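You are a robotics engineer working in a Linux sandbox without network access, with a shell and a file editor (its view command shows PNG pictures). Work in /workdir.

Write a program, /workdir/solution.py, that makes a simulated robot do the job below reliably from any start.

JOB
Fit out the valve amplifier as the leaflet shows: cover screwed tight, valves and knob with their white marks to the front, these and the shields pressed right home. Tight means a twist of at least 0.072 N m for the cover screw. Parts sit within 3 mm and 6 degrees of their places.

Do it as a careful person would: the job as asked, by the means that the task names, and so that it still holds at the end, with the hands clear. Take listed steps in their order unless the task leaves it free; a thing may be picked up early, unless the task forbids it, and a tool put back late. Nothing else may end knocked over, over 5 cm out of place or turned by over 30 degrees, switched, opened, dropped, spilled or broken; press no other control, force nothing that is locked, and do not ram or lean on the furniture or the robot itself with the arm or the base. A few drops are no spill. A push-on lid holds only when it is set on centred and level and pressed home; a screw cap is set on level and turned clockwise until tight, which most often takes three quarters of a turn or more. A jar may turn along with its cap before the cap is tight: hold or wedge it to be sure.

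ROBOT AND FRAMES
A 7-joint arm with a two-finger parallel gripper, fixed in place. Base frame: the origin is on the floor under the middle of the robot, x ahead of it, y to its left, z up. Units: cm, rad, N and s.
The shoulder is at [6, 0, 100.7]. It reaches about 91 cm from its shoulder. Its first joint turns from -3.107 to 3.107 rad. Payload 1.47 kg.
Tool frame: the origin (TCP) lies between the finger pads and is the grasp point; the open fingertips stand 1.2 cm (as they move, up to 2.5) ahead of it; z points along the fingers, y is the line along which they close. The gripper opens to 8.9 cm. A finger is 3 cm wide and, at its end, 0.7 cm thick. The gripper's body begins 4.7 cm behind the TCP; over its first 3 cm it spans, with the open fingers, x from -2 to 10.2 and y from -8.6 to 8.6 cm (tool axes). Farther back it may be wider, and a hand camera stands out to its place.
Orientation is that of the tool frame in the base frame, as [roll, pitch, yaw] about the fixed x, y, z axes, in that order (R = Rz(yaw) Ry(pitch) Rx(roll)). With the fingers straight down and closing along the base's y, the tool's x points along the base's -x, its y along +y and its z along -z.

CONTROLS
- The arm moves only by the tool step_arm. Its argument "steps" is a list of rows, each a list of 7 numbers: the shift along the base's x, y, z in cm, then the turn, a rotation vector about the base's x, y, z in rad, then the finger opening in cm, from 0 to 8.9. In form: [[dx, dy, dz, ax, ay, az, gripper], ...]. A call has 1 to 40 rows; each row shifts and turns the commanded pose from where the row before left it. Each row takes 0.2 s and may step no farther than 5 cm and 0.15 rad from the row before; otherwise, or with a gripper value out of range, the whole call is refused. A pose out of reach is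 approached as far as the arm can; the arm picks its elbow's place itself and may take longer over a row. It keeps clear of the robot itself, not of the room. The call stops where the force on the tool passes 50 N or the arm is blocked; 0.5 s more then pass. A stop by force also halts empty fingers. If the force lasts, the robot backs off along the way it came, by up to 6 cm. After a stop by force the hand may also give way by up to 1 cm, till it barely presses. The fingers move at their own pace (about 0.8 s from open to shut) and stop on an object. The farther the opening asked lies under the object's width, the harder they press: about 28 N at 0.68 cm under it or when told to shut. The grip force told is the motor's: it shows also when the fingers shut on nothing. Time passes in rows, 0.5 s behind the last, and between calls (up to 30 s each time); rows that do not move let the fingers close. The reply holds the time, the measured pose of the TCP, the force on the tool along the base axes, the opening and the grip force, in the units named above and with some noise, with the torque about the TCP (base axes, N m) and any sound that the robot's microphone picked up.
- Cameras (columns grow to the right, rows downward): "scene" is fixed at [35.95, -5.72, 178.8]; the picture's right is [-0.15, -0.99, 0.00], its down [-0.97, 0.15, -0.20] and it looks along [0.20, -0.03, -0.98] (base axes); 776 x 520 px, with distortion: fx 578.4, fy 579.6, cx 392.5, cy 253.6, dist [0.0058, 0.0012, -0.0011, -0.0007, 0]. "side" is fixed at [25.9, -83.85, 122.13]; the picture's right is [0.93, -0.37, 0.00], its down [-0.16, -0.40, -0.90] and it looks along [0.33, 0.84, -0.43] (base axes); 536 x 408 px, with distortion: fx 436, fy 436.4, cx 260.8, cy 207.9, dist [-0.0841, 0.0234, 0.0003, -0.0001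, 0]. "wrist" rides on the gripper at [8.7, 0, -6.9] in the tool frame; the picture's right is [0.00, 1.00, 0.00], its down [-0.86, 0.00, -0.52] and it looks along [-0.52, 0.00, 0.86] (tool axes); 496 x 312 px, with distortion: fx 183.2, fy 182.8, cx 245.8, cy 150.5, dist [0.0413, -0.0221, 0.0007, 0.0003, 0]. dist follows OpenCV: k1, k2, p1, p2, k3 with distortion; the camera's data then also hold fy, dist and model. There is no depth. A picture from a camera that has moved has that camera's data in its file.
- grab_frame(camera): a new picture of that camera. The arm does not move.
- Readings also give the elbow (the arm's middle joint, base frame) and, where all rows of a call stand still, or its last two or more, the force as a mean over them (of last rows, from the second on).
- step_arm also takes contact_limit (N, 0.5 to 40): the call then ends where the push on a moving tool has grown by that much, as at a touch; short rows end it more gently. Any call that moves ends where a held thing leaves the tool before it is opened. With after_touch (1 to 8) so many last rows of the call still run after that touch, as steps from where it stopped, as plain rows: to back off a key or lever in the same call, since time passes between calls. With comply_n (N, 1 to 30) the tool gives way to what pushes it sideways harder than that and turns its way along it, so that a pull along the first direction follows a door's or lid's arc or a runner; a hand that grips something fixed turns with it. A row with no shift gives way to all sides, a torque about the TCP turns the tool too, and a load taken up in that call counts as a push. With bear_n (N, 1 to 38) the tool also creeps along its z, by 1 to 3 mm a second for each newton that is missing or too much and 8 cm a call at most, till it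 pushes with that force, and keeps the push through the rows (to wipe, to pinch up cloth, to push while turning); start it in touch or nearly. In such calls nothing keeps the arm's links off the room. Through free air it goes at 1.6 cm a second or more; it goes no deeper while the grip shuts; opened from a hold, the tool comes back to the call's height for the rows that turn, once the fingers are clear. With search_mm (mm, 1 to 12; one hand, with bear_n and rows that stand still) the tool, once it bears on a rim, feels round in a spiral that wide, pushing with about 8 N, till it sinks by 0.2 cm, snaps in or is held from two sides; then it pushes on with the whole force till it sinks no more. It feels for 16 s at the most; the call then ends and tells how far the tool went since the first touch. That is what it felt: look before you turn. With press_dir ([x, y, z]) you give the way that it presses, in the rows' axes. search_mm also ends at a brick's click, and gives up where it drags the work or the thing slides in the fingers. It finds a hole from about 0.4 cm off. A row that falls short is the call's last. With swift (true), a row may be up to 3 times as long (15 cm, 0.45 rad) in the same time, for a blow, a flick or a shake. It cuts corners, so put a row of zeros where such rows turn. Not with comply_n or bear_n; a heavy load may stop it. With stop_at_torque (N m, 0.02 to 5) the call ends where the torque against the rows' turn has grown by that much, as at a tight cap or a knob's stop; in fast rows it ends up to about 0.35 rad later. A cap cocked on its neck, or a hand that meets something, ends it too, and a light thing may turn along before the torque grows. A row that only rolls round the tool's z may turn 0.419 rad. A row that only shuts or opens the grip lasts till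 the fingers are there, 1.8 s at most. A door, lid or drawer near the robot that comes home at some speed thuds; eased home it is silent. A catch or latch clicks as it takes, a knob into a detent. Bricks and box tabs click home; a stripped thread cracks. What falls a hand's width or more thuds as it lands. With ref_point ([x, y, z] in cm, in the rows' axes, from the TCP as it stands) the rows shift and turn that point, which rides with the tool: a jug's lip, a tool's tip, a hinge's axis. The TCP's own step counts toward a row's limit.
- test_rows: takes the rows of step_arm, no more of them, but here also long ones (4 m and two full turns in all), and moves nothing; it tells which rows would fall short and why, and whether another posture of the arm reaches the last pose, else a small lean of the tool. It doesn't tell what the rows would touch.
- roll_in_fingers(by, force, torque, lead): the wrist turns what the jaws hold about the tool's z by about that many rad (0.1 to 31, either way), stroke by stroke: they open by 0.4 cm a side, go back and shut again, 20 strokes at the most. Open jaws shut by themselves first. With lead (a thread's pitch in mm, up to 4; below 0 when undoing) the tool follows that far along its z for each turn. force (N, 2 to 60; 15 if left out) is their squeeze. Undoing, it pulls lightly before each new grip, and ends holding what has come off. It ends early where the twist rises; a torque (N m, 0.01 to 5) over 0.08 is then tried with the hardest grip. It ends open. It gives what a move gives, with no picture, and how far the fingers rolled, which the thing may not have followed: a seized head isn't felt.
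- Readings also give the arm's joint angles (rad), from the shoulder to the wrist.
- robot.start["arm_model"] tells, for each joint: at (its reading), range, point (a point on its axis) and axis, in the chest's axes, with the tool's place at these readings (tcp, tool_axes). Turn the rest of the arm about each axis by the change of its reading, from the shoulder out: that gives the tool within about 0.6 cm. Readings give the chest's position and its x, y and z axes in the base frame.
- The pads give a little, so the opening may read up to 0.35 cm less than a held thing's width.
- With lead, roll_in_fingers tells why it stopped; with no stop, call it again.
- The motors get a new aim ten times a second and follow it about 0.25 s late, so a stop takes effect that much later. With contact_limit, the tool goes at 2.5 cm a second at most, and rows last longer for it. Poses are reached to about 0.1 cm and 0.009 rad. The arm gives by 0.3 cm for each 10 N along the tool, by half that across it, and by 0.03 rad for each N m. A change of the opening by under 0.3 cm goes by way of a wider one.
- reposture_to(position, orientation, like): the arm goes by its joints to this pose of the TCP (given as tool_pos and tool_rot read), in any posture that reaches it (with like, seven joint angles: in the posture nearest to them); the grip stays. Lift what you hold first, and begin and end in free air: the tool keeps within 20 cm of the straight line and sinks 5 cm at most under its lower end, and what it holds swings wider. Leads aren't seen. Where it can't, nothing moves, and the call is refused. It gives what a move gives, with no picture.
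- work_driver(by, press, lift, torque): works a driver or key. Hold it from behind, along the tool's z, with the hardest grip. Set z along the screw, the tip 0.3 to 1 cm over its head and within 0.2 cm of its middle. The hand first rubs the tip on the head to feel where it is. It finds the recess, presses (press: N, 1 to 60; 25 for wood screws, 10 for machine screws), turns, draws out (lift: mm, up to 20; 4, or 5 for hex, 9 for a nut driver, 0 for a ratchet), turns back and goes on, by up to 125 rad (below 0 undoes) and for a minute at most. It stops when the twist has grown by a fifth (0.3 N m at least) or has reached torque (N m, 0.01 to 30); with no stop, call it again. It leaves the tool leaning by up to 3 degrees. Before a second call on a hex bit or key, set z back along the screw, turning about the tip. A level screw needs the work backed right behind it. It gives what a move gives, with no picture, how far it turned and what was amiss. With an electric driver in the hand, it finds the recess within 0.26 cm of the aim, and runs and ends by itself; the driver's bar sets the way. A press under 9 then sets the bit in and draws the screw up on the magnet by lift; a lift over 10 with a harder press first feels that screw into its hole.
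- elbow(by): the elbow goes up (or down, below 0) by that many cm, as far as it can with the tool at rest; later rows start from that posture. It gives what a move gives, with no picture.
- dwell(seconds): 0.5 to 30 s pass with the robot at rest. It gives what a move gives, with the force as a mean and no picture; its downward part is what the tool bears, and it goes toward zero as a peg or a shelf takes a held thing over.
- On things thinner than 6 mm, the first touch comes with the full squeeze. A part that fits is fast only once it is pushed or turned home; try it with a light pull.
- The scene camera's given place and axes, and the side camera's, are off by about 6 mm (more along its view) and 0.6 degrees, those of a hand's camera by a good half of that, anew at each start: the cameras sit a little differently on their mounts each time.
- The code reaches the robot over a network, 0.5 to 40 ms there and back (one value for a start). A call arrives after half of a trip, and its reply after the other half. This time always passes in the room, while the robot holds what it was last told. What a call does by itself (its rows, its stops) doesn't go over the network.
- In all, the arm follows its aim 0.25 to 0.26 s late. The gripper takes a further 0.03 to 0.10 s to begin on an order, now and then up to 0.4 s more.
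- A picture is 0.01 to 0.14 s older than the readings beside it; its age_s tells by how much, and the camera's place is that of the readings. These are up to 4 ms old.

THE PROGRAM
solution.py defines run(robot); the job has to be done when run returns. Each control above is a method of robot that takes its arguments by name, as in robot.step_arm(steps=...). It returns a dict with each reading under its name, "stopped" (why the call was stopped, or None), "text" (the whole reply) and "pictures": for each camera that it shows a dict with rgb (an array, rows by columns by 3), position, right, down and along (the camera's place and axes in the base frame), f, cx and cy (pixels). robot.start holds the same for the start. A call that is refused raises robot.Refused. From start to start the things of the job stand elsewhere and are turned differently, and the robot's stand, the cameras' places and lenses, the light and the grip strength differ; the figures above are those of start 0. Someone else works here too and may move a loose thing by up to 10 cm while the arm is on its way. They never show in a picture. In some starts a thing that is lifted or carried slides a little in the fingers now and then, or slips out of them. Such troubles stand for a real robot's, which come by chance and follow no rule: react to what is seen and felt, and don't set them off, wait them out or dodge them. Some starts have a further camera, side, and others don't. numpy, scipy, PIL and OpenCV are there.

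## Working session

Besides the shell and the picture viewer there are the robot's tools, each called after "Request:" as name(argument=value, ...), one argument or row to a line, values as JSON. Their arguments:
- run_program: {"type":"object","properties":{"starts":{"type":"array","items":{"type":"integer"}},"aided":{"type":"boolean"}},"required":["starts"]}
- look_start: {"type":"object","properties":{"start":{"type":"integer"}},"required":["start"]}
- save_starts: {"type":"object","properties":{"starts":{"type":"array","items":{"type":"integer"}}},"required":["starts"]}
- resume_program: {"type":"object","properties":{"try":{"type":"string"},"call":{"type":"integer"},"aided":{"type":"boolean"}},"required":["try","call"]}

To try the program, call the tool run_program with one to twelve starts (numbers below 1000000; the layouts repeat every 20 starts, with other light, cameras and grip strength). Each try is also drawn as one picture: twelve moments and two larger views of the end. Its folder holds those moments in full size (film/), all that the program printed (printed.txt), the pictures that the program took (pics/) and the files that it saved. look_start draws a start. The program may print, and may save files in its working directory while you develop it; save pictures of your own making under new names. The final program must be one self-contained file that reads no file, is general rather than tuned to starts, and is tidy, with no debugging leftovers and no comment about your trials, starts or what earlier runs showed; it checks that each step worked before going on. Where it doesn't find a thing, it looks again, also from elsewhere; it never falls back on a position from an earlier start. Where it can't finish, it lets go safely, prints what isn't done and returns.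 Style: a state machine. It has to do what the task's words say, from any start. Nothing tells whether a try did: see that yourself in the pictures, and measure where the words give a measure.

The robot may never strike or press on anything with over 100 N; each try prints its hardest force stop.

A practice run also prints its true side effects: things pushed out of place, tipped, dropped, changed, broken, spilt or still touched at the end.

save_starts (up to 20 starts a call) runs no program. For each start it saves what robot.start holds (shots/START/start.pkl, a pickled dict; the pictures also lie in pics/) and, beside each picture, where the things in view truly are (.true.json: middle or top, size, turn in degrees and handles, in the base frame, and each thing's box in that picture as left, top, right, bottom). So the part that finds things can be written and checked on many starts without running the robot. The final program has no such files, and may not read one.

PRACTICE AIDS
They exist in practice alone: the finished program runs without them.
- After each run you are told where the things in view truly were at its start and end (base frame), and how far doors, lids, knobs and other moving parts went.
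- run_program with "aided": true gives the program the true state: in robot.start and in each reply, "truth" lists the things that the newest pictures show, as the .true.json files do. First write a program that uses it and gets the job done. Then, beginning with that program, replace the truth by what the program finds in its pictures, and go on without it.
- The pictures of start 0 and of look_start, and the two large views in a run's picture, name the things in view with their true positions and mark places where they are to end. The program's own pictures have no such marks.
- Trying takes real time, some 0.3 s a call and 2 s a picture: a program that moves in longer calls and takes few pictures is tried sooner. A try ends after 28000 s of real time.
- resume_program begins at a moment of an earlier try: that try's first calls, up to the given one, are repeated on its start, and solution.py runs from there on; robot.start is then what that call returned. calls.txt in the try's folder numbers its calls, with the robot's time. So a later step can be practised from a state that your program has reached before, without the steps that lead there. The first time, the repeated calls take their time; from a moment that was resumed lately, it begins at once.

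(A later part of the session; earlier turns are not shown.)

```bash
cd /workdir; cat src/b_plan.py
```

```text
# --------------------------------------------------------------------------------------------------- planning

MAX_ROLL = 2.8          # the last joint stays inside this
LOW_GAP = 2.0           # how far a carried part keeps off what it passes
CLUTTER = 2.0           # height of what may lie on the bench unseen
MAKESHIFT = 20.0        # cost of a pose that is taken only where nothing else will do
LEANS = np.radians([0, 7, -7, 13, -13, 19, -19, 25, -25, 32, -32, 40, -40])
TOOL_LEANS = np.radians(np.arange(0, 81, 5))
# How far off its middle and how much higher than usual each kind may be held where room is short.
SHIFTS = {kind: ((0.0,), (0.0,)) for kind in KINDS} | {
    'cover': ((0.0, 1.0, -1.0, 2.0, -2.0, 3.0, -3.0), (0.0, 0.7, 1.4)), 'knob': ((0.0, 0.9, -0.9), (0.0, 0.3, 0.6)),
    'tool': ((0.0, 1.2), (0.0,))}


def tip_length(opening):
    """How far the fingertips stand ahead of the TCP."""
    return float(np.interp(opening, [0.0, 3.0, 4.2, 5.6, 7.2, 8.9], [2.5, 2.5, 2.4, 2.2, 1.85, 1.25]))


def hand_spheres(opening):
    """Spheres (x, y, z, radius) in the tool frame that fill out the hand."""
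    half, tip = opening / 2, tip_length(opening)
    spheres = [(0, 0, -7.0, 2.5), (0, 0, -17, 4.5), (0, 0, -22, 4.8),
               (9.3, 0, -8, 2.1), (6, 0, -10.6, 1.3), (-4.2, 0, -9.4, 2.0), (-4.2, 0, -11.4, 2.0)]
    pivot, knuckle = np.array([half + 1.1, tip - 4.4]), np.array([4.2 + 0.72 * half, tip - 6.7 - 0.28 * half])
    for side in (-1, 1):
        spheres += [(x, side * (half + out), tip - back, r) for x in (-1.0, 1.0)
                    for out, back, r in ((0.35, 0.5, 0.5), (0.45, 1.5, 0.65), (0.6, 2.7, 0.8))]
        spheres += [(0, side * y, z, 1.55) for y, z in (pivot, (pivot + knuckle) / 2, knuckle, (knuckle + (4.5, -9.5)) / 2)]
        spheres += [(0, side * y, z, r) for y, z, r in ((2.9, -6.9, 2.5), (2.3, -9.8, 3.1), (1.6, -12.8, 3.7))]
    return np.array(spheres, float)


def prism_gaps(points, prisms):
    """Level distance from points to the outlines of upright prisms, one column for each prism."""
    dx, dy = points[..., 0, None] - prisms[:, 0], points[..., 1, None] - prisms[:, 1]
    c, s = np.cos(prisms[:, 2]), np.sin(prisms[:, 2])
    u, v = np.abs(c * dx + s * dy) - prisms[:, 3], np.abs(c * dy - s * dx) - prisms[:, 4]
    return np.hypot(np.maximum(u, 0), np.maximum(v, 0)) + np.minimum(np.maximum(u, v), 0) - prisms[:, 5]


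class Kinematics:
    """The arm with its elbow straight up, solved for many poses at once."""

    def __init__(self, start):
        model, chest = start['arm_model'], np.array(start['chest axes']).T
        points = np.array(model['point']) @ chest.T + start['chest position']
        tcp = chest @ model['tcp'] + start['chest position']
        self.shoulder, elbow, wrist = points[1], points[3], points[5]
        self.upper, self.fore = np.linalg.norm(elbow - self.shoulder), np.linalg.norm(wrist - elbow)
        self.fore_skew = math.acos(unit(wrist - elbow) @ unit(chest @ model['axis'][4]))
        self.upper_skew = math.acos(unit(elbow - self.shoulder) @ unit(chest @ model['axis'][2]))
        local = Rotation.from_euler('xyz', start['tool_rot']).inv().apply(wrist - tcp)
        self.hand, self.offset = -local[2], math.hypot(*local[:2])
        self.roll_zero = model['at'][6] + math.atan2(local[1], local[0])

    def azimuth(self, point):
        return math.atan2(point[1] - self.shoulder[1], point[0] - self.shoulder[0])

    def polar(self, pose, roll=0.0):
        """Azimuth, radius, height, yaw from the azimuth (wound as the last joint's roll tells), tilt."""
        azimuth, radius = self.azimuth(pose), math.dist(pose[:2], self.shoulder[:2])
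        return np.array([azimuth, radius, pose[2], wrap(pose[3] - azimuth + roll) - roll, pose[4]])

    def from_polar(self, polar):
        azimuth, radius, z, yaw, tilt = np.moveaxis(polar, -1, 0)
        return np.stack([self.shoulder[0] + radius * np.cos(azimuth), self.shoulder[1] + radius * np.sin(azimuth),
                         z, yaw + azimuth, tilt], -1)

    def solve(self, poses):
        """Joint angles, the wrist's place and the reach that is left, for each pose."""
        axes = tool_axes(poses[:, 3], poses[:, 4])
        along = axes[:, :, 2]
        hub = poses[:, :3] - self.hand * along
        forward = unit((hub - self.shoulder) * [1, 1, 0])
        for _ in range(10):
            out = unit(forward - along * np.sum(forward * along, 1, keepdims=True))
            wrist = hub - self.offset * out
            x, y, z = (wrist - self.shoulder).T
            span = np.sqrt(x * x + y * y + z * z)
            reached = np.minimum(span, self.upper + self.fore - 1e-3)
            rise, base = np.arcsin(z / span), np.arctan2(y, x)
            at_wrist = np.arccos(np.clip((self.fore ** 2 + reached ** 2 - self.upper ** 2) / (2 * self.fore * reached), -1, 1))
            slope = rise - at_wrist - self.fore_skew
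            forward = np.stack([np.cos(base) * np.cos(slope), np.sin(base) * np.cos(slope), np.sin(slope)], 1)
        at_shoulder = np.arcsin(np.clip(np.sin(at_wrist) * self.fore / self.upper, -1, 1))
        left = np.stack([-np.sin(base), np.cos(base), 0 * base], 1)
        hinge = unit(np.cross(forward, along))
        joints = np.stack([
            base, math.pi / 2 - rise - at_shoulder - self.upper_skew, 0 * base,
            at_shoulder + at_wrist + self.upper_skew + self.fore_skew,
            np.arctan2(np.sum(np.cross(left, hinge) * forward, 1), np.sum(left * hinge, 1)),
            np.arccos(np.clip(np.sum(forward * along, 1), -1, 1)),
            wrap(self.roll_zero - np.arctan2(-np.sum(out * axes[:, :, 1], 1), -np.sum(out * axes[:, :, 0], 1)))], 1)
        return joints, wrist, self.upper + self.fore - span

    @staticmethod
    def strain(joints, spare):
        """0 for an easy posture, 1 at the edge of what the arm follows well."""
        return np.maximum.reduce([(3.0 - spare) / 2.5, (0.65 - joints[:, 5]) / 0.3, (joints[:, 3] - 2.6) / 0.3,
                                  (np.abs(joints[:, 6]) - MAX_ROLL + 0.3) / 0.3, (np.abs(joints[:, 4]) - 1.2) / 0.5,
                                  0 * spare])


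class Planner:
    """Chooses holds and paths that the arm can follow and that keep the hand off the known things."""

    def __init__(self, kinematics, world):
        self.kin, self.world = kinematics, world
        self.whim = 0.0         # chance added to all costs, so that a step that has failed is tried in another way
        self.dice = np.random.default_rng(0)

    def judge(self, poses, spheres, prisms):
        """Strain, clearance from known things and clearance from unknown ground, for each pose."""
        joints, wrist, spare = self.kin.solve(poses)
        centres = poses[:, None, :3] + np.einsum('nij,kj->nki', tool_axes(poses[:, 3], poses[:, 4]), spheres[:, :3])
        centres, radii = np.concatenate([centres, wrist[:, None]], 1), np.r_[spheres[:, 3], 7.0]
        aside, above = prism_gaps(centres, prisms), centres[..., 2, None] - prisms[:, 6]
        gaps = np.hypot(np.maximum(aside, 0), np.maximum(above, 0)) + np.minimum(np.maximum(aside, above), 0)
        large = radii > 1.5
        unknown = self.world.unknown_gaps(centres[:, large], self.kin.shoulder) - radii[large]
        return self.kin.strain(joints, spare), (gaps.min(2) - radii).min(1), unknown.min(1), joints[:, 6]

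    def cost(self, poses, spheres, prisms, least=0.15):
        """Cost of each of several short runs of poses; infinite where the hand cannot go."""
        strain, gap, unknown, _ = (a.reshape(poses.shape[:2]) for a in self.judge(poses.reshape(-1, 5), spheres, prisms))
        strain, gap, unknown = strain.max(1), gap.min(1), unknown.min(1)
        cost = 2 * strain ** 2 + 3 * np.maximum(1.3 - gap, 0) ** 2 + 0.4 * np.maximum(0.5 - unknown, 0)
        cost += MAKESHIFT * ((strain > 1) | (gap < least)) + self.whim * self.dice.random(len(cost))
        return np.where((strain > 1.15) | (gap < least - 0.3), np.inf, cost)

    def opening_for(self, kind):
        return KINDS[kind].width + {'cover': 1.8, 'tool': 2.4}.get(kind, 1.4)

    def hover(self, grasp, thing):
        """The pose from which the hand looks at a thing and goes in to it."""
        top = max(thing.foot[2] + KINDS[thing.kind].height + 5.0, self.world.bench + 11.5)
        return shifted(grasp, -tool_axes(*grasp[3:])[:, 2] * (top - grasp[2]) / math.cos(grasp[4]))

    def choose_hold(self, thing, place):
        """The cheapest hold that serves both where the thing stands and at its place, after its cost."""
        spins = np.radians(np.arange(-180, 180, {'cover': 180, 'tool': 90}.get(thing.kind, 10)))
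        leans, places = (TOOL_LEANS, HEADS) if thing.kind == 'tool' else (LEANS, [place])
        spheres, prisms = hand_spheres(self.opening_for(thing.kind)), self.world.prisms(without=thing)
        best = (math.inf, None)
        for extra, aside, higher in sorted((0.15 * a * a + 0.7 * h, a, h) for a, h in itertools.product(*SHIFTS[thing.kind])):
            if extra >= best[0]:
                break
            holds, picks = [], []
            for lean, spin in itertools.product(leans, spins):
                hold = Hold.planned(thing.kind, lean, spin, aside, higher)
                grasp = hold.pose(thing.foot, thing.yaw)
                if hold.bite() > 0.4:
                    hover = self.hover(grasp, thing)
                    holds.append(hold)
                    picks.append([grasp, (2 * grasp + hover) / 3, hover, shifted(grasp, UP * self.world.pull_out(thing))])
            if not holds:
                continue
            cost = self.cost(np.array(picks), spheres, prisms) + extra
            cost += [self.own_cost(hold) + 0.05 * abs(self.kin.polar(pick[0])[3]) for hold, pick in zip(holds, picks)]
            for index in np.argsort(cost):
                if cost[index] < best[0]:
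                    setting = max(self.choose_yaw(holds[index], each)[1] for each in places)
                    best = min(best, (cost[index] + setting, holds[index]), key=lambda option: option[0])
        return best

    @staticmethod
    def own_cost(hold):
        """An upright hand is best, but its camera should see a valve's stripe, and the screwdriver's top and side."""
        leaning = 0.006 * (math.degrees(hold.lean) - 22.0 * (hold.kind == 'tool')) ** 2
        return leaning + (hold.spin ** 2 + 6 * max(abs(hold.spin) - 0.5, 0) ** 2) * (hold.kind in VALVES)

    def choose_yaw(self, hold, place):
        """The part's yaw at its place, where that is free, and the cost of setting it there."""
        if place.turn is None:
            yaws = hold.spin + np.radians(np.arange(-180, 180, 15))
        else:
            yaws = self.world.chassis.yaw + place.turn + np.array([0.0, math.pi] if place.kind == 'cover' else [0.0])
        stages = ((place.home - 0.3, -0.35 * (place.kind == 'tool')), (place.meet, 0.0), (place.clear + 2.0, 0.0))
        poses = np.array([[hold.pose(self.world.site(place) + UP * height, yaw + turn) for height, turn in stages] for yaw in yaws])
        cost = self.cost(poses, hand_spheres(self.opening_for(hold.kind)), self.world.prisms(around=place))
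        cost += 0.05 * np.abs([self.kin.polar(run[0])[3] for run in poses])
        return float(yaws[np.argmin(cost)]), float(cost.min())

    def choose_press(self, hold, place, yaw):
        """The shut fingertips on a part's top, told as a hold of that part; as upright as the arm's reach allows."""
        for lean in np.linspace(0.0, hold.lean, 4):
            corner = np.array([-1.2 * np.clip(lean / 0.1, -1, 1), 0.0, 2.5])
            press = Hold(hold.kind, corner + tool_axes(0.0, lean).T @ DOWN * KINDS[hold.kind].height, lean, hold.spin)
            poses = np.array([[press.pose(self.world.site(place) + UP * height, yaw) for height in (place.home, place.meet + 1)]])
            if self.cost(poses, hand_spheres(0.0), self.world.prisms(around=place))[0] < MAKESHIFT:
                break
        return press

    def view(self, target, start, height, side=None, slant=0.4, yaws=np.arange(-2.5, 2.6, 0.5), tilts=(0.0, 0.3, -0.3, 0.6)):
        """A pose near start with the camera about that high over the target, and by that slant to that side of it."""
        azimuth, poses, extras = self.kin.azimuth(target), [], []
        for yaw, tilt, off, higher in itertools.product(yaws, tilts, (0.4, 0.2, 0.6), (0.0, 4.0, -4.0)):
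            axes = tool_axes(azimuth + yaw, tilt)
            sight = axes @ [-off, 0.0, 1.0]
            camera = target + sight / sight[2] * (height + higher)
            pose = np.r_[camera - axes @ CAMERA_IN_TOOL, azimuth + yaw, tilt]
            extra = 0.02 * math.dist(pose[:3], start[:3]) + 0.25 * abs(yaw - self.kin.polar(start)[3])
            extra += 0.5 * abs(tilt) + 1.5 * abs(off - 0.4) + 0.1 * abs(higher) + 5 * max(0.8 + sight[2] / np.linalg.norm(sight), 0)
            if side is not None:
                extra += 0.5 * np.linalg.norm((camera - target)[:2] - slant * height * rot_z(side)[:2, 0])
            poses.append([pose])
            extras.append(extra)
        cost = self.cost(np.array(poses), hand_spheres(8.9), self.world.prisms(), least=2.0) + extras
        if not np.isfinite(cost.min()):
            raise Trouble('there is no pose to look from')
        return poses[np.argmin(cost)][0]

    def between(self, corners, pace=3.2):
        """Poses along the legs that join polar corners, one for each row of a move."""
        poses = []
        for a, b in zip(corners, corners[1:]):
            d = b - a
            length = math.sqrt((d[0] * max(a[1], b[1])) ** 2 + d[1] ** 2 + d[2] ** 2)
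            count = math.ceil(max(length / pace, math.hypot(d[3] + d[0], d[4]) / 0.125) - 1e-6)
            poses += [a + d * k / count for k in range(1, count + 1)]
        return self.kin.from_polar(np.array(poses or [corners[-1]]))

    def route(self, start, roll, goal, spheres, held):
        """A path that keeps clear, or None. A part is carried low where that can be done."""
        ends, prisms = np.array([start, goal]), self.world.prisms()
        end_strain, end_gap, _, _ = self.judge(ends, spheres, prisms)
        a, b = self.kin.polar(start, roll), self.kin.polar(goal)

        def wanted_gap(path, margin, axes=3):
            away = np.linalg.norm(path[:, None, :axes] - ends[:, :axes], axis=2)
            return np.minimum((end_gap + 0.25 * away).min(1), margin)

        def best_of(paths, margin, per_height):
            best = (math.inf, None)
            for path in sorted(paths, key=len):
                if 0.03 * len(path) >= best[0]:
                    break
                strain, gap, unknown, rolls = self.judge(path, spheres, prisms)
                wanted = wanted_gap(path, margin)
                allowed = np.interp(np.arange(len(path)), (4, 16), (max(end_strain[0] + 0.1, 1.2), 1.2))
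                jumps = np.abs(np.diff(rolls))[3:]
                if (strain > allowed).any() or (jumps > 0.6).any() or (gap < wanted_gap(path, 0.8, 2) - 0.3).any():
                    continue
                cost = 0.03 * len(path) + 1.5 * max((wanted - gap).max(), 0) + 0.3 * max(-unknown.min(), 0)
                cost += 10.0 * max(strain.max() - max(*end_strain, 1.0), 0)
                best = min(best, (cost + per_height * (path[:, 2] - ends[:, 2].min()).sum(), path), key=lambda option: option[0])
            return best[1]

        path = None
        if held not in (None, 'tool'):
            tracks = [np.r_[[start], self.between(corners, 1.5)] for corners in self.tracks(a, b)]
            path = best_of([self.skim(track, ends, spheres, prisms, wanted_gap(track, LOW_GAP, 2)) for track in tracks], LOW_GAP, 0.01)
        return best_of(map(self.between, self.arches(a, b, held == 'tool')), 3.0, 0.0) if path is None else path

    @staticmethod
    def arches(a, b, steady):
        """Polar corners of ways that go up, across and down; steady ones keep the tilt."""
        yield [a, b]
        for rise, radius, early in itertools.product((0, 3, 6, 10, 14, 19), (99, 98, 68, 62, 54, 45), (0.0, 0.5, 1.0)):
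            if (radius < 98 and radius >= max(a[1], b[1])) or (early and radius == 99):
                continue
            height, sides = max(a[2], b[2]) + rise, []
            for end in (a, b):
                straight = np.r_[end[:2], end[2] + early * (height - end[2]), end[3:]]
                upright = radius < 99 and not steady
                sides.append([end, straight, np.r_[end[0], min(end[1], radius), height, end[3], end[4] * (not upright)]])
            yield sides[0] + sides[1][::-1]

    def tracks(self, a, b):
        """Polar corners of level ways: the direct one, and those over the free ends of the chassis' deck."""
        b = np.r_[b[:2], a[2], b[3:]]
        yield [a, b]
        for u, v in itertools.product((-7.0, -1.0), (-14.0, 14.0)):
            spot = self.world.chassis.point(u, v)
            before, after = (math.dist(spot[:2], self.kin.from_polar(end)[:2]) for end in (a, b))
            middle = a + (b - a) * before / (before + after)
            yield [a, np.r_[self.kin.polar(np.r_[spot, 0.0, 0.0])[:2], middle[2:]], b]

    def skim(self, track, ends, spheres, prisms, aside):
        """Raise a level track, in ramps, over all that it passes closer than aside, and join it to its ends."""
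        centres = track[:, None, :3] + np.einsum('nij,kj->nki', tool_axes(track[:, 3], track[:, 4]), spheres[:, :3])
        passed = prism_gaps(centres, prisms) - spheres[:, 3, None] < np.maximum(aside - 0.05, 0.0)[:, None, None]
        ground = np.where(passed, prisms[:, 6], 0.0).max(2).clip(self.world.bench + CLUTTER)
        needed = track[:, 2] + (ground + LOW_GAP + spheres[:, 3] - centres[..., 2]).max(1)
        needed[[0, -1]] = np.maximum(needed[[0, -1]], ends[:, 2])
        rows = np.arange(len(track))
        path = np.c_[track[:, :2], (needed - 2.0 * np.abs(rows[:, None] - rows)).max(1), track[:, 3:]]
        up, down = (np.linspace(low, high, 1 + math.ceil((high[2] - low[2]) / 2.0))
                    for low, high in ((ends[0], path[0]), (np.r_[ends[1, :3], path[-1, 3:]], path[-1])))
        return np.r_[up[1:], path[1:], down[::-1][1:]]


class World:
    """What is known of the bench."""

    def __init__(self):
        self.chassis = None
        self.loose = []         # holders, and the parts that stand by themselves
        self.emptied = set()    # the holders' holes that parts were taken from
        self.fitted = []        # places that have their part
        self.visited = []       # outlines of parts that were taken away: free ground

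    @property
    def bench(self):
        return BENCH_Z if self.chassis is None else self.chassis.foot[2]

    def site(self, place):
        return self.chassis.point(place.u, place.v, DECK)

    def at_home(self, place, chassis=None):
        chassis = chassis or self.chassis
        return Thing(place.kind, chassis.point(place.u, place.v, DECK + place.home), chassis.yaw + (place.turn or 0.0))

    def contents(self, holder):
        return [Thing(kind, holder.point(*at), wrap(holder.yaw + math.pi), hole=(holder.kind, number))
                for number, (kind, *at) in enumerate(HOLES.get(holder.kind, ())) if (holder.kind, number) not in self.emptied]

    def unfitted(self):
        return self.loose + [thing for holder in self.loose for thing in self.contents(holder)]

    def of_kind(self, kind):
        return [thing for thing in self.unfitted() if thing.kind == kind]

    def wanted(self, kind):
        """How many things of a kind should stand about."""
        return 1 if kind in HOLES else sum(place.kind == kind and place not in self.fitted for place in PLACES)

    def lacks(self, kind):
        """Whether too few things of a kind are known, not counting those that were looked for in vain."""
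        return sum(thing.score > 0 for thing in self.of_kind(kind)) < self.wanted(kind)

    def doubt(self, kind):
        for thing in self.of_kind(kind):
            thing.score = 0.0

    def is_free(self, thing, others):
        """Whether a thing could stand there, beside the chassis and these others."""
        prisms = np.array([other.prism() for other in [self.chassis, *others]])
        return prism_gaps(thing.foot, prisms).min() > 0.3 * KINDS[thing.kind].width

    def merge(self, kind, found, picture):
        """Take new finds as the last word. Former ones stay while too few are known, first those that are out of view."""
        former = [thing for thing in self.of_kind(kind) if all(math.dist(thing.foot, new.foot) > 3.0 for new in found)]
        former.sort(key=lambda thing: (thing.score == 0, bool(picture.shows(thing.foot))))
        self.loose = [thing for thing in self.loose if thing.kind != kind] + (found + former)[:self.wanted(kind)]

    def take(self, part):
        self.loose = [thing for thing in self.loose if not thing.is_like(part)]
        self.emptied.add(part.hole)
        if part.kind != 'tool':
            self.visited.append(part.prism())

    def restore(self, part):
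        self.emptied.discard(part.hole)
        if part.hole is None:
            self.loose.append(part)

    @staticmethod
    def pull_out(thing):
        """How far a part must rise straight up to be free of what it stands in."""
        return SUNK.get(thing.kind, 0.0) + 1.0

    def hole_offset(self, cover, place):
        """How far the cover's hole is off the post at a screw's place."""
        return (cover.point(place.v, 0.0) - self.site(place))[:2]

    def prisms(self, without=None, around=None):
        """Outlines (x, y, yaw, half sizes, radius, top) of the obstacles, less those that the hand works at."""
        rows = [thing.prism() for thing in self.unfitted() if not thing.is_like(without)
                and not (without and (without.kind, thing.kind) == ('screw', 'block'))]
        own = [(*self.chassis.point(u, v)[:2], self.chassis.yaw, a, b, r, self.bench + DECK + h) for u, v, a, b, r, h in FIXTURES]
        own += [self.at_home(place).prism() for place in self.fitted] + [self.chassis.prism()]
        if around is not None:
            own = [row for row in own if prism_gaps(self.site(around), np.array([row]))[0] > 0]
        return np.array(rows + own + [(0.0, 0.0, 0.0, 0.0, 0.0, 500.0, self.bench - 1.5)])

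    def unknown_gaps(self, points, shoulder):
        """Behind the work, ground that is not known is taken to rise like a leaning leaflet."""
        known = [thing.prism() for thing in self.loose if 'stand' not in thing.kind]
        away = prism_gaps(points, np.array(known + self.visited + [self.chassis.prism()])).min(-1) - 4.0
        behind = np.linalg.norm(points[..., :2] - shoulder[:2], axis=-1) - math.dist(self.chassis.foot[:2], shoulder[:2]) - 14.0
        over = points[..., 2] - self.bench
        return np.maximum((over - 2.2 * np.minimum(away, behind)) / 2.42, over - 32.0)
```

```bash
cd /workdir; cat src/c_see.py
```

```text
# ----------------------------------------------------------------------------------------------------- vision

GREY, BLACK, WHITE, STEEL = (105, 104, 102), (22, 22, 22), (215, 215, 215), (175, 175, 175)
CREAM, WOOD, GREEN, COPPER = (190, 178, 138), (175, 128, 78), (72, 102, 88), (175, 95, 45)
TO_FEATURES = np.array([[1 / 3, 1 / 3, 1 / 3], [0.8, 0.0, -0.8], [-0.8, 1.6, -0.8]], np.float32)
TOOL_COLOURS = {'stand': (28, 62, 150), 'other stand': (200, 150, 20)}
# Radii of a valve's base at its side, foot and neck, and radius and height of the rim of its silvered cap.
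VALVE_LOOKS = {'rectifier': (1.66, 1.58, 1.48, 1.25, 10.5), 'driver': (1.51, 1.47, 1.42, 1.02, 8.72),
               'power': (1.64, 1.55, 1.45, 1.36, 12.18)}
SLOTS = np.arange(-3, 4) * 0.7
TOOL_SKIRT = 11.5       # height of the lower edge of the screwdriver's body over its tip


def features(rgb):
    """Log brightness, warmth and greenness: exposure and colour cast only shift them."""
    return cv2.transform(np.log(np.asarray(rgb, np.float32) + 12.0), TO_FEATURES)


class Picture:
    """A camera's picture with its place, which a mount correction (shift and turn in its own axes) amends."""

    def __init__(self, data, place, mount=np.zeros(6)):
        self.rgb = np.asarray(data['rgb'])
        self.focal = np.array([data['f'], data.get('fy', data['f'])])
        self.centre = np.array([data['cx'], data['cy']])
        self.dist = np.array(data.get('dist', np.zeros(5)), float)
        self.given = (np.array(place, float), np.array([data['right'], data['down'], data['along']], float).T)
        self.remount(mount)
        self.features = features(self.rgb)
        sharp, mean = (cv2.GaussianBlur(self.rgb.astype(np.float32), (0, 0), blur) for blur in (0.6, 3.0))
        self.slopes = [cv2.transform(cv2.Sobel(sharp, -1, *order, scale=1 / 8) / (mean + 12.0), TO_FEATURES)
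                       for order in ((1, 0), (0, 1))]
        self.free = np.ones(self.rgb.shape[:2], np.uint8)

    def remount(self, mount):
        place, axes = self.given
        self.place = place + axes @ mount[:3]
        self.axes = axes @ Rotation.from_rotvec(mount[3:]).as_matrix()

    def project(self, points, precision=np.float32):
        """Pixels of points; those that the lens cannot show fall outside the picture."""
        local = (np.asarray(points, float) - self.place) @ self.axes
        depth = np.maximum(local[..., 2], 1e-3)
        x, y = local[..., 0] / depth, local[..., 1] / depth
        r2, (k1, k2, p1, p2) = x * x + y * y, self.dist[:4]
        gain = 1 + r2 * (k1 + k2 * r2)
        pixels = np.stack([x * gain + 2 * p1 * x * y + p2 * (r2 + 2 * x * x),
                           y * gain + p1 * (r2 + 2 * y * y) + 2 * p2 * x * y], -1) * self.focal + self.centre
        return np.where((r2 < 2.9)[..., None], pixels, -50.0).astype(precision)

    def on_level(self, pixel, z):
        """The point at height z that a pixel shows."""
        matrix = np.array([[self.focal[0], 0, self.centre[0]], [0, self.focal[1], self.centre[1]], [0, 0, 1.0]])
        ray = self.axes @ np.r_[cv2.undistortPoints(np.array([[pixel]], float), matrix, self.dist).ravel(), 1.0]
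        return self.place + ray * (z - self.place[2]) / ray[2]

    def mask_out(self, centres, radii):
        """Mark what these spheres of the robot hide."""
        for centre, radius in zip(centres, radii):
            sight = unit(centre - self.place)
            side = unit(np.cross(sight, self.axes[:, 1]))
            rim = self.project([centre + radius * (math.cos(a) * side + math.sin(a) * np.cross(sight, side))
                                for a in np.arange(0, 2 * math.pi, 0.4)])
            rim = rim[rim[:, 0] != -50.0]
            if len(rim) > 2:
                cv2.fillConvexPoly(self.free, np.round(rim).astype(np.int32), 0)

    def sample(self, image, points):
        """Values of an image at points, which are arranged in rows and columns."""
        return cv2.remap(image, self.project(points), None, cv2.INTER_LINEAR)

    def shows(self, points):
        pixels = self.project(np.reshape(points, (1, -1, 3)))
        return cv2.remap(self.free, pixels, None, cv2.INTER_NEAREST).reshape(np.shape(points)[:-1]) > 0

    def plan(self, centre, half, step):
        """The level plane through centre seen from above: columns along x, rows along y; and where it is in view."""
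        ticks = np.arange(-round(half / step), round(half / step) + 1) * step
        points = centre + np.stack([*np.meshgrid(ticks, ticks), np.zeros((len(ticks),) * 2)], -1)
        pixels = self.project(points)
        blur = 0.45 * step * self.focal[0] / np.linalg.norm(centre - self.place)
        image = cv2.GaussianBlur(self.features, (0, 0), blur) if blur > 0.5 else self.features
        view, seen = cv2.remap(image, pixels, None, cv2.INTER_LINEAR), cv2.remap(self.free, pixels, None, cv2.INTER_NEAREST) > 0
        view[~seen] = np.median(view[seen], axis=0) if seen.any() else 0.0
        return view, seen


class Sketch:
    """A small drawing of a thing from above, in its own axes, to be matched with a plan view."""
    FINE = 4

    def __init__(self, half_u, half_v, step, ground):
        self.step, self.count = step, np.array([round(half_u / step), round(half_v / step)])
        columns, rows = (2 * self.count + 1) * self.FINE
        self.canvas = np.full((rows, columns, 3), ground, np.uint8)

    def fill(self, points, colour):
        pixels = (np.asarray(points) / self.step + self.count + 0.5) * self.FINE - 0.5
        cv2.fillConvexPoly(self.canvas, cv2.convexHull(np.round(pixels * 16).astype(np.int32)), colour, cv2.LINE_8, 4)

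    def box(self, u, v, half_u, half_v, colour, to=(0.0, 0.0)):
        corners = np.array([(u + a * half_u, v + b * half_v) for a in (-1, 1) for b in (-1, 1)])
        self.fill(np.r_[corners, corners + to], colour)

    def disc(self, u, v, radius, colour, to=(0.0, 0.0)):
        """A disc, drawn out toward another centre where an upright cylinder is seen at a slant."""
        ring = circle(radius, 24)[:, :2] + (u, v)
        self.fill(np.r_[ring, ring + to], colour)

    def template(self):
        small = cv2.resize(self.canvas, tuple(2 * self.count + 1), interpolation=cv2.INTER_AREA)
        return features(cv2.GaussianBlur(small, (0, 0), 0.6))


def circle(radius, count, z=0.0):
    angles = np.arange(count) * 2 * math.pi / count
    return np.stack([radius * np.cos(angles), radius * np.sin(angles), np.full(count, z)], 1)


def sketch(kind, step, slant, tool=None):
    """The template of a kind and the height that it lies at; slant is how things shift per cm of height over it."""
    slant = np.asarray(slant)
    if kind == 'chassis':
        art = Sketch(11.0, 16.0, step, GREY)
        art.box(0, 0, 10, 15, GREEN)
        for place in PLACES:
            if place.kind in VALVES:
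                art.disc(place.u, place.v, 1.6, (150, 148, 140) if place.kind == 'driver' else (200, 195, 175))
        for v in (-11.8, 11.8):
            art.box(*(np.array([6.6, v]) + 3 * slant), 3.0, 3.0, BLACK)
        art.box(*(np.array([6.6, 0.0]) + 3 * slant), 2.2, 1.3, COPPER)
        art.box(*(np.array([6.6, 0.0]) + 4 * slant), 1.1, 2.5, (70, 70, 72))
    elif kind == 'rack':
        art = Sketch(11.7, 7.2, step, GREY)
        art.box(0, 0, 10.5, 6, WOOD)
        for valve, u, v, _ in HOLES[kind]:
            art.disc(u, v, 0.85 * KINDS[valve].radius, (100, 92, 80), slant * (KINDS[valve].height - 3.0))
    elif kind == 'block':
        art = Sketch(4.8, 2.9, step, GREY)
        art.box(0, 0, 3.6, 1.8, WOOD)
    elif kind in TOOL_COLOURS:
        art = Sketch(8.7, 8.7, step, GREY)
        art.box(0, 0, 5.25, 3.5, (120, 85, 50), -6.5 * slant)
        art.box(0, 0, 5.25, 3.5, WOOD)
        art.disc(0, 0, 0.5, (90, 65, 40))
        if tool is not None:
            art.box(*(4.5 * slant), 2.2, 2.2, tool, 13.5 * slant)
    elif kind == 'cover':
        art = Sketch(5.6, 3.4, step, GREY)
        art.box(0, 0, 5, 2.8, CREAM)
        for u in SLOTS:
            art.box(u, 0, 0.15, 1.7, (45, 42, 35))
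        for u in (-3.9, 3.9):
            art.disc(u, 0, 0.3, (60, 55, 45))
    elif kind == 'shield':
        art = Sketch(2.7, 2.7, step, GREY)
        art.disc(0, 0, 2.05, STEEL)
        art.disc(0, 0, 0.9, (70, 70, 70))
    else:
        art = Sketch(2.8, 2.8, step, GREY)
        art.disc(0, 0, 1.35, (32, 32, 32), -1.8 * slant)
    return art.template()


SEARCH = {   # plan step, yaw step in degrees, yaw range in degrees
    'chassis': (0.5, 5, 360), 'rack': (0.4, 5, 360), 'block': (0.25, 6, 180), 'stand': (0.3, 6, 180),
    'other stand': (0.3, 6, 180), 'cover': (0.2, 6, 180), 'shield': (0.2, 1, 1), 'knob': (0.2, 1, 1)}


def search(picture, kind, centre, half, count=3, colour=None):
    """The best matches of a kind within half of centre, which gives the height that it stands at."""
    step, turn, span = SEARCH[kind]
    shape = KINDS[kind]
    level = np.asarray(centre, float) + UP * shape.height
    view, seen = picture.plan(level, half + step * math.hypot(*sketch(kind, step, np.zeros(2)).shape[:2]) / 2, step)
    size, middle = view.shape[0], (view.shape[0] - 1) / 2
    slant = (level - picture.place)[:2] / (picture.place[2] - level[2]) * (half < 20)
    found, apart = [], min(0.9 * shape.width, 6.0)
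    for yaw in np.radians(np.arange(0, span, turn)):
        axes = rot_z(yaw)[:2, :2]
        to_view = np.c_[axes, middle - axes @ [middle, middle]]
        turned = cv2.warpAffine(view, to_view, (size, size), flags=cv2.INTER_LINEAR | cv2.WARP_INVERSE_MAP,
                                borderMode=cv2.BORDER_REPLICATE)
        template = sketch(kind, step, slant @ axes, colour)
        scores = match(turned, template)
        for _ in range(count):
            _, score, _, (column, row) = cv2.minMaxLoc(scores)
            pixel = to_view @ np.r_[peak(scores, row, column) + (np.array(template.shape[1::-1]) - 1) / 2, 1.0]
            offset = (pixel - middle) * step
            if np.abs(offset).max() <= half and seen[round(pixel[1]), round(pixel[0])]:
                found.append(Thing(kind, np.asarray(centre, float) + np.r_[offset, 0.0], wrap(yaw), score))
            cv2.circle(scores, (column, row), round(apart / step), -1.0, -1)
    best = []
    for thing in sorted(found, key=lambda t: -t.score):
        if all(math.dist(thing.foot, other.foot) > apart or (span > 180 and abs(wrap(thing.yaw - other.yaw)) > 2.0)
               for other in best):
            best.append(thing)
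    return best[:count]


def search_stand(picture, kind, centre, half):
    """Matches of a stand with its electric screwdriver, which shows as a large blue or yellow patch."""
    step, stands = 0.4, []
    view, seen = picture.plan(centre + UP * 16.0, half, step)
    warmth = view[..., 1] - np.median(view[..., 1])
    mask = warmth < -0.55 if kind == 'stand' else (warmth > 0.85) & (view[..., 2] > 0.35)
    mask = cv2.morphologyEx((mask & seen).astype(np.uint8), cv2.MORPH_OPEN, np.ones((4, 4), np.uint8))
    _, _, stats, middles = cv2.connectedComponentsWithStats(mask)
    for area, middle in zip(stats[1:, cv2.CC_STAT_AREA] * step ** 2, middles[1:]):
        if 11.0 < area < 130.0:
            near = centre + np.r_[(middle - (len(view) - 1) / 2) * step, 0.0]
            stands += search(picture, kind, near, 6.0, 1, TOOL_COLOURS[kind])
    return [stand for stand in stands if stand.score > 0.45]


def match(view, template):
    """Normalised correlation, damped where the view has far less contrast than the template."""
    rows, columns = template.shape[:2]
    centred = template - template.mean((0, 1))
    product = cv2.matchTemplate(view - view.mean((0, 1)), centred, cv2.TM_CCORR)
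    mean, square = (cv2.blur(image, (columns, rows), anchor=(0, 0))[:product.shape[0], :product.shape[1]]
                    for image in (view, view * view))
    own = float((centred ** 2).sum(2).mean())
    spread = np.maximum((square - mean * mean).sum(2), 0) + 0.04 * own
    return product / (rows * columns * np.sqrt(spread * own))


def peak(scores, row, column):
    """Column and row of a maximum, to a fraction of a pixel."""
    def vertex(line, at):
        if not 0 < at < len(line) - 1:
            return at
        a, b, c = line[at - 1:at + 2]
        return at + float(np.clip((a - c) / min(2 * (a - 2 * b + c), -1e-9), -0.5, 0.5))
    return np.array([vertex(scores[row], column), vertex(scores[:, column], row)])
```

```bash
cd /workdir; cat src/d_fit.py
```

```text
class Outline:
    """The edges of a kind that show from an eye point, as short strokes of three points in the kind's own frame."""

    def __init__(self, kind, eye):
        self.eye, self.facing, self.strokes = eye, math.atan2(eye[1], eye[0]), []
        shape = KINDS.get(kind)
        if kind in FALLEN:
            part, foot, axes = own_frame(kind)
            look = Outline('screw in profile' if part == 'screw' else part, (eye - foot) @ axes)
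            self.add(foot + np.array(look.strokes) @ axes.T)
        elif kind in HOLES:
            self.box(*shape.half, 0.0, shape.height, 1.2)
        elif kind == 'tool':
            self.screwdriver(shape.height)
        elif kind == 'cover':
            self.cover(shape)
        elif kind in VALVES:
            side, foot, neck, cap, cap_height = VALVE_LOOKS[kind]
            self.tube(side, PIN + 0.3, PIN + 2.4, foot=False)
            self.arc(foot, PIN, 1.25)
            self.arc(neck, PIN + 2.55, 0.9)
            self.arc(cap, cap_height)
        elif kind == 'shield':
            self.tube(2.07, 0.0, shape.height, 1.5, foot=False)
            self.rim(2.07, 0.0, eye[2] < 0.0)
            self.rim(2.07, shape.height, eye[2] > shape.height)
            if eye[2] > shape.height:
                self.arc(0.9, shape.height)
        elif kind == 'knob':
            self.tube(shape.radius, 0.0, shape.height, foot=False)
            for z, facing in ((0.0, eye[2] < 0.0), (shape.height, eye[2] > shape.height)):
                if facing:
                    self.arc(shape.radius, z, 1.3, back=True)
                else:
                    self.rim(shape.radius, z, False)
        elif kind == 'screw in profile':
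            self.tube(0.2, 0.0, 1.5, 0.3, foot=False)
            self.tube(0.45, 1.6, 1.9, 0.3, foot=False)
            self.arc(0.2, 0.0, 1.2, count=1)
            self.arc(0.4, 1.95, 1.2, count=3)
        elif kind == 'screw':
            self.arc(shape.radius, shape.height - 0.15)
            self.tube(0.2, 0.8, 1.2, 0.4, foot=False)
        elif kind == 'post':
            self.arc(0.55, 0.0)
            self.arc(0.25, 0.0)
        elif kind == 'chassis':
            for name, u, v, w in LANDMARKS:
                self.strokes += [stroke + (u, v, DECK + w) for stroke in Outline(name, eye - (u, v, DECK + w)).strokes]
        else:
            self.socket(kind)

    def cover(self, shape):
        """The edges of the faces that are turned to the eye, and the slots and holes in its top."""
        middle, half = UP * shape.height / 2, np.array([*shape.half, shape.height / 2])
        for axis, *signs in itertools.product(range(3), (-1, 1), (-1, 1)):
            side = np.insert(signs, axis, 0)
            if (side * (self.eye - middle) > half + 0.5).any():
                self.line(*(middle + half * np.insert(signs, axis, end) for end in (-1, 1)), 1.0)
        if self.eye[2] > shape.height + 0.5:
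            for u, side in itertools.product(SLOTS, (-0.15, 0.15)):
                self.line((u + side, -1.5, shape.height), (u + side, 1.5, shape.height), 1.5)
            for u in (-3.9, 3.9):
                self.arc(0.3, shape.height, centre=(u, 0.0))

    def screwdriver(self, top):
        """The white cross on its top, the rims of its body and the body's two outer edges."""
        for turn in (rot_z(quarter * math.pi / 2) for quarter in range(4)):
            for side in (-0.12, 0.12):
                self.line(turn @ (0.18, side, top), turn @ (0.5, side, top), 0.16)
            self.line(turn @ (0.53, -0.08, top), turn @ (0.53, 0.08, top), 0.16)
            facing = self.eye @ turn[:, 0] > 2.1
            self.line(*(turn @ (2.08, end, TOOL_SKIRT if facing else top - 0.3) for end in (-1.5, 1.5)), 0.5)
            if facing != (self.eye @ turn[:, 1] > 2.1):
                self.line(turn @ (2.0, 2.0, TOOL_SKIRT + 0.5), turn @ (2.0, 2.0, top - 1.0), 2.0)

    def socket(self, kind):
        """The pin holes of a socket, or the dots round the knob's shaft, with the white dot in front."""
        if kind == 'dial':
            dots = [(1.85, angle, 0.13) for angle in range(-120, 151, 30)] + [(1.85, 180, 0.25)]
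        elif kind == 'small socket':
            dots = [(0.963, angle, 0.22) for angle in (180, 90, -90, 30, -30)] + [(2.4, 180, 0.25)]
        else:
            dots = [(0.8, 44, 0.25), (0.8, -44, 0.25), (0.826, 134, 0.25), (0.826, -134, 0.25), (2.4, 180, 0.25)]
            self.arc(1.6, 0.0)
        for distance, angle, radius in dots:
            self.arc(radius, 0.0, centre=(rot_z(math.radians(angle)) @ [distance, 0, 0])[:2])

    def add(self, points):
        self.strokes += list(points.reshape(-1, 3, 3))

    def line(self, a, b, step):
        count = 3 * max(1, round(math.dist(a, b) / step))
        self.add(np.asarray(a, float) + np.outer((np.arange(count) + 0.5) / count, np.subtract(b, a)))

    def rim(self, radius, z, whole):
        self.arc(radius, z, math.pi if whole else math.acos(min(radius / math.hypot(*self.eye[:2]), 1.0)))

    def arc(self, radius, z, span=math.pi, centre=(0.0, 0.0), back=False, count=None):
        count = 3 * (count or max(6 if span > 3 else 4, round(2 * span * radius / 0.6)))
        angles = self.facing + math.pi * back + span * (2 * (np.arange(count) + 0.5) / count - 1)
        self.add(np.stack([centre[0] + radius * np.cos(angles), centre[1] + radius * np.sin(angles), np.full(count, z)], 1))

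    def tube(self, radius, low, high, step=0.6, foot=True):
        edge = math.acos(min(radius / math.hypot(*self.eye[:2]), 1.0))
        for angle in (self.facing - edge, self.facing + edge):
            self.line(rot_z(angle) @ [radius, 0, low], rot_z(angle) @ [radius, 0, high], step)
        if foot:
            self.arc(radius, low, edge)

    def box(self, half_u, half_v, low, high, step):
        corners = np.array([(-half_u, -half_v), (half_u, -half_v), (half_u, half_v), (-half_u, half_v)])
        for a, b in zip(corners, np.roll(corners, -1, 0)):
            self.line((*a, high), (*b, high), step)
            if (self.eye[:2] - (a + b) / 2) @ unit(a + b) > 1.0:
                self.line((*a, low), (*b, low), step)


# Landmarks on the bare chassis: look, u, v, height over the deck.
LANDMARKS = (('socket', -0.2, 0.0, 0.04), ('socket', -0.4, 11.8, 0.04), ('socket', -0.4, -11.8, 0.04),
             ('small socket', -6.0, 6.8, 0.04), ('small socket', -6.0, -6.8, 0.04), ('dial', -6.6, 0.0, 0.01),
             ('post', 6.6, 3.9, POST), ('post', 6.6, -3.9, POST))


def level_freedoms(shift, turn=0.0):
    """How far a standing thing may be from where it is expected: rows of a shift and a turn."""
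    return np.array([[shift, 0, 0, 0, 0, 0], [0, shift, 0, 0, 0, 0], [0, 0, 0, 0, 0, turn]])[:3 if turn else 2]


def fit_outline(picture, kind, foot, axes, freedoms, hidden=None):
    """Move a thing within its freedoms until its edges lie on the picture's: foot, axes and a score from 0 to 1."""
    amounts, score = np.zeros(len(freedoms)), 0.0

    def placed(amount):
        twist = amount @ freedoms
        return foot + twist[:3], Rotation.from_rotvec(twist[3:]).as_matrix() @ axes

    for pixel_step in (1.2, 0.5, 0.2, 0.08):
        at, turned = placed(amounts)
        own = np.array(Outline(kind, (picture.place - at) @ turned).strokes)
        clear = picture.shows(at + own @ turned.T).all(1)
        if hidden is not None:
            clear &= ~hidden(at + own[:, 1] @ turned.T)
        if clear.sum() < max(6, 0.3 * len(own)):
            return foot, axes, 0.0
        own = own[clear]
        pixels = picture.project(at + own @ turned.T)
        along = unit(pixels[:, 2] - pixels[:, 0])
        moves = np.array([picture.project(a + own @ t.T) - pixels for a, t in map(placed, amounts + 0.1 * np.eye(len(amounts)))]) * 10
        steps = pixel_step / np.maximum(np.abs(moves).max((1, 2, 3)), 1.0)
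        counts = np.minimum(np.ceil(1 / steps), 14) if pixel_step > 1 else np.full(len(steps), 3)
        steps = 1 / counts if pixel_step > 1 else steps
        grid = np.array(list(itertools.product(*(np.arange(-n, n + 1) * step for n, step in zip(counts, steps)))))
        trials = (pixels + np.tensordot(grid, moves, 1)).reshape(len(grid), -1, 2).astype(np.float32)
        slope_x, slope_y = (cv2.remap(image, trials, None, cv2.INTER_LINEAR).reshape(len(grid), -1, 3, 3).mean(2)
                            for image in picture.slopes)
        contrast = np.linalg.norm(slope_x * along[:, 1:] - slope_y * along[:, :1], axis=2)
        scores = (contrast / (contrast + 0.05)).mean(1)
        best = np.argmax(scores - 0.02 * ((amounts + grid) ** 2).sum(1))
        amounts, score = amounts + grid[best], float(scores[best])
    return *placed(amounts), score


def fit_thing(picture, thing, shift, turn=0.0, hidden=None):
    """A standing thing as the picture has it."""
    foot, axes, score = fit_outline(picture, thing.kind, thing.foot, rot_z(thing.yaw), level_freedoms(shift, turn), hidden)
    return replace(thing, foot=foot, yaw=math.atan2(axes[1, 0], axes[0, 0]), score=score)


def find_mark(picture, kind, foot, axes):
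    """Direction of the white mark in the part's own frame, and how clearly it stands out."""
    step = math.radians(1.5)
    eye = (picture.place - foot) @ axes
    angles = math.atan2(eye[1], eye[0]) + np.arange(-120, 120) * step
    if kind == 'knob':
        rings, width, span = [(r, KINDS[kind].height) for r in np.linspace(0.65, 1.2, 6)], 16, 120
    else:
        rings, width, span = [(VALVE_LOOKS[kind][0] + 0.01, z) for z in np.linspace(PIN + 0.6, PIN + 2.1, 8)], 10, 38
    own = np.array([np.stack([r * np.cos(angles), r * np.sin(angles), np.full(len(angles), z)], 1) for r, z in rings])
    points = foot + own @ axes.T
    # On a driver valve's cream base, light and shade outdo the mark; there it is told by being less warm.
    whiteness = np.log(picture.rgb.astype(np.float32) + 12.0) @ np.float32([-(kind == 'driver'), 0.0, 1.0])
    rows = picture.sample(cv2.GaussianBlur(whiteness, (0, 0), 0.5), points)
    flanks = np.roll(rows, width, 1), np.roll(rows, -width, 1)
    ridge = np.median(np.where(picture.shows(points), rows - np.maximum(*flanks), 0.0), axis=0)
    best = 120 - span + int(np.argmax(ridge[120 - span:120 + span + 1]))
    around = np.arange(best - width, best + width + 1)
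    profile = rows.mean(0).take(around, mode='wrap')
    profile -= np.linspace(profile[0], profile[-1], len(profile))
    weights = np.maximum(profile - 0.4 * profile.max(), 0) + 1e-9
    return wrap(angles[0] + step * (weights @ around) / weights.sum()), float(ridge[best]) * (abs(best - 120) < span - 1 or span == 120)


def find_line(picture, foot, axes, reach):
    """The white line on a knob, near the knob's own x: its direction, the knob's foot as it tells, and the match."""
    step, margin = 0.02, round(reach / 0.02)
    along, across = np.meshgrid(np.arange(-10 - margin, 59 + margin) * step, np.arange(-22 - margin, 23 + margin) * step)
    bar = ((along > 0.25) & (np.abs(across) < 0.13)).astype(np.float32)
    template = cv2.GaussianBlur(bar, (0, 0), 0.07 / step)[margin:-margin, margin:-margin]
    own, grey = np.stack([along, across, np.full(bar.shape, KINDS['knob'].height)], -1), picture.rgb.astype(np.float32).mean(2)
    matches = []
    for angle in np.radians(np.arange(-20, 20.1, 0.5)):
        turned = axes @ rot_z(angle)
        scores = cv2.matchTemplate(picture.sample(grey, foot + own @ turned.T), template, cv2.TM_CCOEFF_NORMED)
        _, score, _, at = cv2.minMaxLoc(scores)
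        matches.append((angle, foot + turned[:, :2] @ (np.array(at) - margin) * step, score))
    return max(matches, key=lambda found: found[2])


def fit_screwdriver(picture, foot, axes):
    """The held screwdriver, whose x is toward the camera: foot, axes and the match.

    The white cross on its top gives the place of that end, and the lower edge of its blue body gives the tilt.
    Where that edge is out of sight, it is taken to have turned about the pads."""
    height, step = KINDS['tool'].height, 0.03
    top, red = foot + axes[:, 2] * height, np.log(picture.rgb[..., 0].astype(np.float32) + 12.0)
    plane = np.stack(np.meshgrid(*[np.arange(-70, 71) * step] * 2), -1)
    cross = ((np.abs(plane).max(2) < 0.53) & (np.abs(plane).min(2) < 0.12)).astype(np.float32)
    template, matches = cv2.GaussianBlur(cross, (0, 0), 1.3)[45:-45, 45:-45], []
    for centre in top + np.outer(np.arange(-1.2, 1.21, 0.1), unit(top - picture.place)):
        scores = cv2.matchTemplate(picture.sample(red, centre + plane @ axes[:, :2].T), template, cv2.TM_CCOEFF_NORMED)
        _, score, _, (column, row) = cv2.minMaxLoc(scores)
        matches.append((score, *(centre + axes[:, 0] * (peak(scores, row, column)[0] - 45) * step)))
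    scores, centres = np.array(matches)[:, 0], np.array(matches)[:, 1:]
    top, expected = np.average(centres, 0, np.maximum(scores - scores.max() + 0.02, 0)), top
    if (picture.place - top) @ axes[:, 0] < 2.7:
        axes = Rotation.from_rotvec(axes[:, 1] * ((top - expected) @ axes[:, 0]) / 4.1).as_matrix() @ axes
        return top - axes[:, 2] * height, axes, float(scores.max())
    rgb = cv2.GaussianBlur(picture.rgb.astype(np.float32), (0, 0), 0.7)
    blue = (rgb[..., 2] - rgb[..., 0]) / (rgb[..., 2] + rgb[..., 0] + 20)
    tilted = Rotation.from_rotvec(np.outer(np.arange(0.2, -0.2, -0.002), axes[:, 1])).as_matrix() @ axes
    skirt = np.array([(2.08, y, TOOL_SKIRT - height) for y in (-1.2, -0.9, -0.6, 0.6, 0.9, 1.2)])
    profile = picture.sample(np.clip(blue - np.median(blue), 0.0, 0.3), top + np.einsum('nij,kj->nki', tilted, skirt)).mean(1)
    drop = profile[:-16] - profile[16:]
    axes = tilted[8 + round(np.average(np.arange(len(drop)), weights=np.maximum(drop - 0.7 * drop.max(), 0) + 1e-9))]
    return top - axes[:, 2] * height, axes, float(scores.max()) * (drop.max() > 0.05)


def calibrate(pictures, chassis, mount):
    """Correct the hand camera's mount and the chassis' pose together, from the landmarks in several views."""
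    own = np.array([(u, v, DECK + w) for _, u, v, w in LANDMARKS])

    def landmarks(x):
        return x[6:9] + own @ rot_z(x[9]).T

    def misses(x):
        for picture in pictures:
            picture.remount(x[:6])
        predicted = [picture.project(landmarks(x), float) for picture in pictures]
        pixels = np.ravel([predicted[view][index] - pixel for view, index, pixel in seen])
        return np.r_[pixels / (1 + (pixels / 0.5) ** 2) ** 0.25, 1.2 * x[:3], 100.0 * x[3:6], 1.5 * (x[8] - BENCH_Z)]

    x = np.r_[mount, chassis.foot, chassis.yaw]
    for shift in (0.3, 0.15):
        seen = []
        for view, picture in enumerate(pictures):
            picture.remount(x[:6])
            whole = fit_thing(picture, Thing('chassis', x[6:9], x[9]), 3 * shift, 0.1 * shift)
            for index, (name, *_) in enumerate(LANDMARKS):
                found = fit_thing(picture, Thing(name, whole.point(*own[index]), whole.yaw), shift)
                if found.score > 0.45:
                    seen.append((view, index, picture.project(found.foot, float)))
        if len(seen) < 4 * len(pictures):
            raise Trouble('too few landmarks of the chassis are in view')
        result = least_squares(misses, x)
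        x = result.x
    return x[:6], Thing('chassis', x[6:9], wrap(x[9]), 1.0), float(np.median(np.abs(result.fun)))


def find_chassis(picture, centre, half):
    """The match whose sockets and posts fit best, or None."""
    fits = [fit_thing(picture, guess, 0.8, 0.07) for guess in search(picture, 'chassis', centre, half, 5)]
    best = max(fits, key=lambda thing: thing.score, default=None)
    return best if best is not None and best.score > 0.48 else None


def distinct(things):
    """The best-scoring things, less those that overlap a better one."""
    kept = []
    for thing in sorted(things, key=lambda t: -t.score):
        if all(math.dist(thing.foot, other.foot) > 0.8 * KINDS[thing.kind].width for other in kept):
            kept.append(thing)
    return kept


def evidence(picture, kind, feet, yaw):
    """How far a picture's edges speak for or against a thing, at each of some feet that lie close together."""
    axes, middle = rot_z(yaw), feet.mean(0)
    strokes = np.array(Outline(kind, (picture.place - middle) @ axes).strokes) @ axes.T
    ends, pixels = picture.project(middle + strokes), picture.project(feet[:, None] + strokes[:, 1])
    cosine, sine = np.hsplit(unit(ends[:, 2] - ends[:, 0]), 2)
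    slope_x, slope_y = (cv2.remap(image, pixels, None, cv2.INTER_LINEAR) for image in picture.slopes)
    across, along = (np.sqrt(np.einsum('ijk,ijk->ij', slope, slope))
                     for slope in (slope_x * sine - slope_y * cosine, slope_x * cosine + slope_y * sine))
    contrast = np.maximum(across - along, 0.0)
    return ((contrast / (contrast + 0.05) - 0.22) * cv2.remap(picture.free, pixels, None, cv2.INTER_NEAREST)).sum(1)


def square(half, count):
    """Level offsets on a grid that reaches half to each side."""
    ticks = np.linspace(-half, half, count)
    return np.array([(x, y, 0.0) for x in ticks for y in ticks])


def is_hidden(points, eye, prisms):
    """Whether upright prisms stand between points and an eye above them."""
    sight = eye - points
    rays = points[:, None] + np.arange(0.2, 13.0, 0.8)[:, None] * (sight / sight[:, 2:])[:, None]
    return ((prism_gaps(rays, prisms) < 0) & (rays[..., 2, None] < prisms[:, 6])).any((1, 2))


class Hunt:
    """Looks for a fallen part in pictures from several sides, in all the ways that it can lie."""

    def __init__(self, pictures, prisms):
        self.pictures, self.prisms = pictures, prisms

    def best(self, kind, feet, yaws):
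        """The best of these feet and yaws. A picture has no say where known things hide the part."""
        in_sight = [~is_hidden(feet + UP * KINDS[kind].height, picture.place, self.prisms) for picture in self.pictures]
        scores = np.array([sum(evidence(picture, kind, feet, yaw) * say for picture, say in zip(self.pictures, in_sight))
                           for yaw in yaws])
        turn, at = np.unravel_index(np.argmax(scores), scores.shape)
        return Thing(kind, feet[at], wrap(yaws[turn]), float(scores[turn, at]))

    @staticmethod
    def yaw_step(kind, step):
        """The turn that shifts a kind's corners by a step; a full one for round things."""
        shape = KINDS[kind]
        return step / math.hypot(*shape.half) if shape.half[0] else 2 * math.pi

    def polish(self, thing, steps):
        for step in steps:
            turns = np.arange(-2, 3) * self.yaw_step(thing.kind, step) if KINDS[thing.kind].half[0] else np.zeros(1)
            thing = self.best(thing.kind, thing.foot + square(3 * step, 7), thing.yaw + turns)
        return thing

    def comb(self, kind, feet, step):
        """The best match among feet that lie close together, or its reverse."""
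        return self.best(kind, feet, np.arange(0.0, math.pi, self.yaw_step(kind, 1.3 * step)))
```

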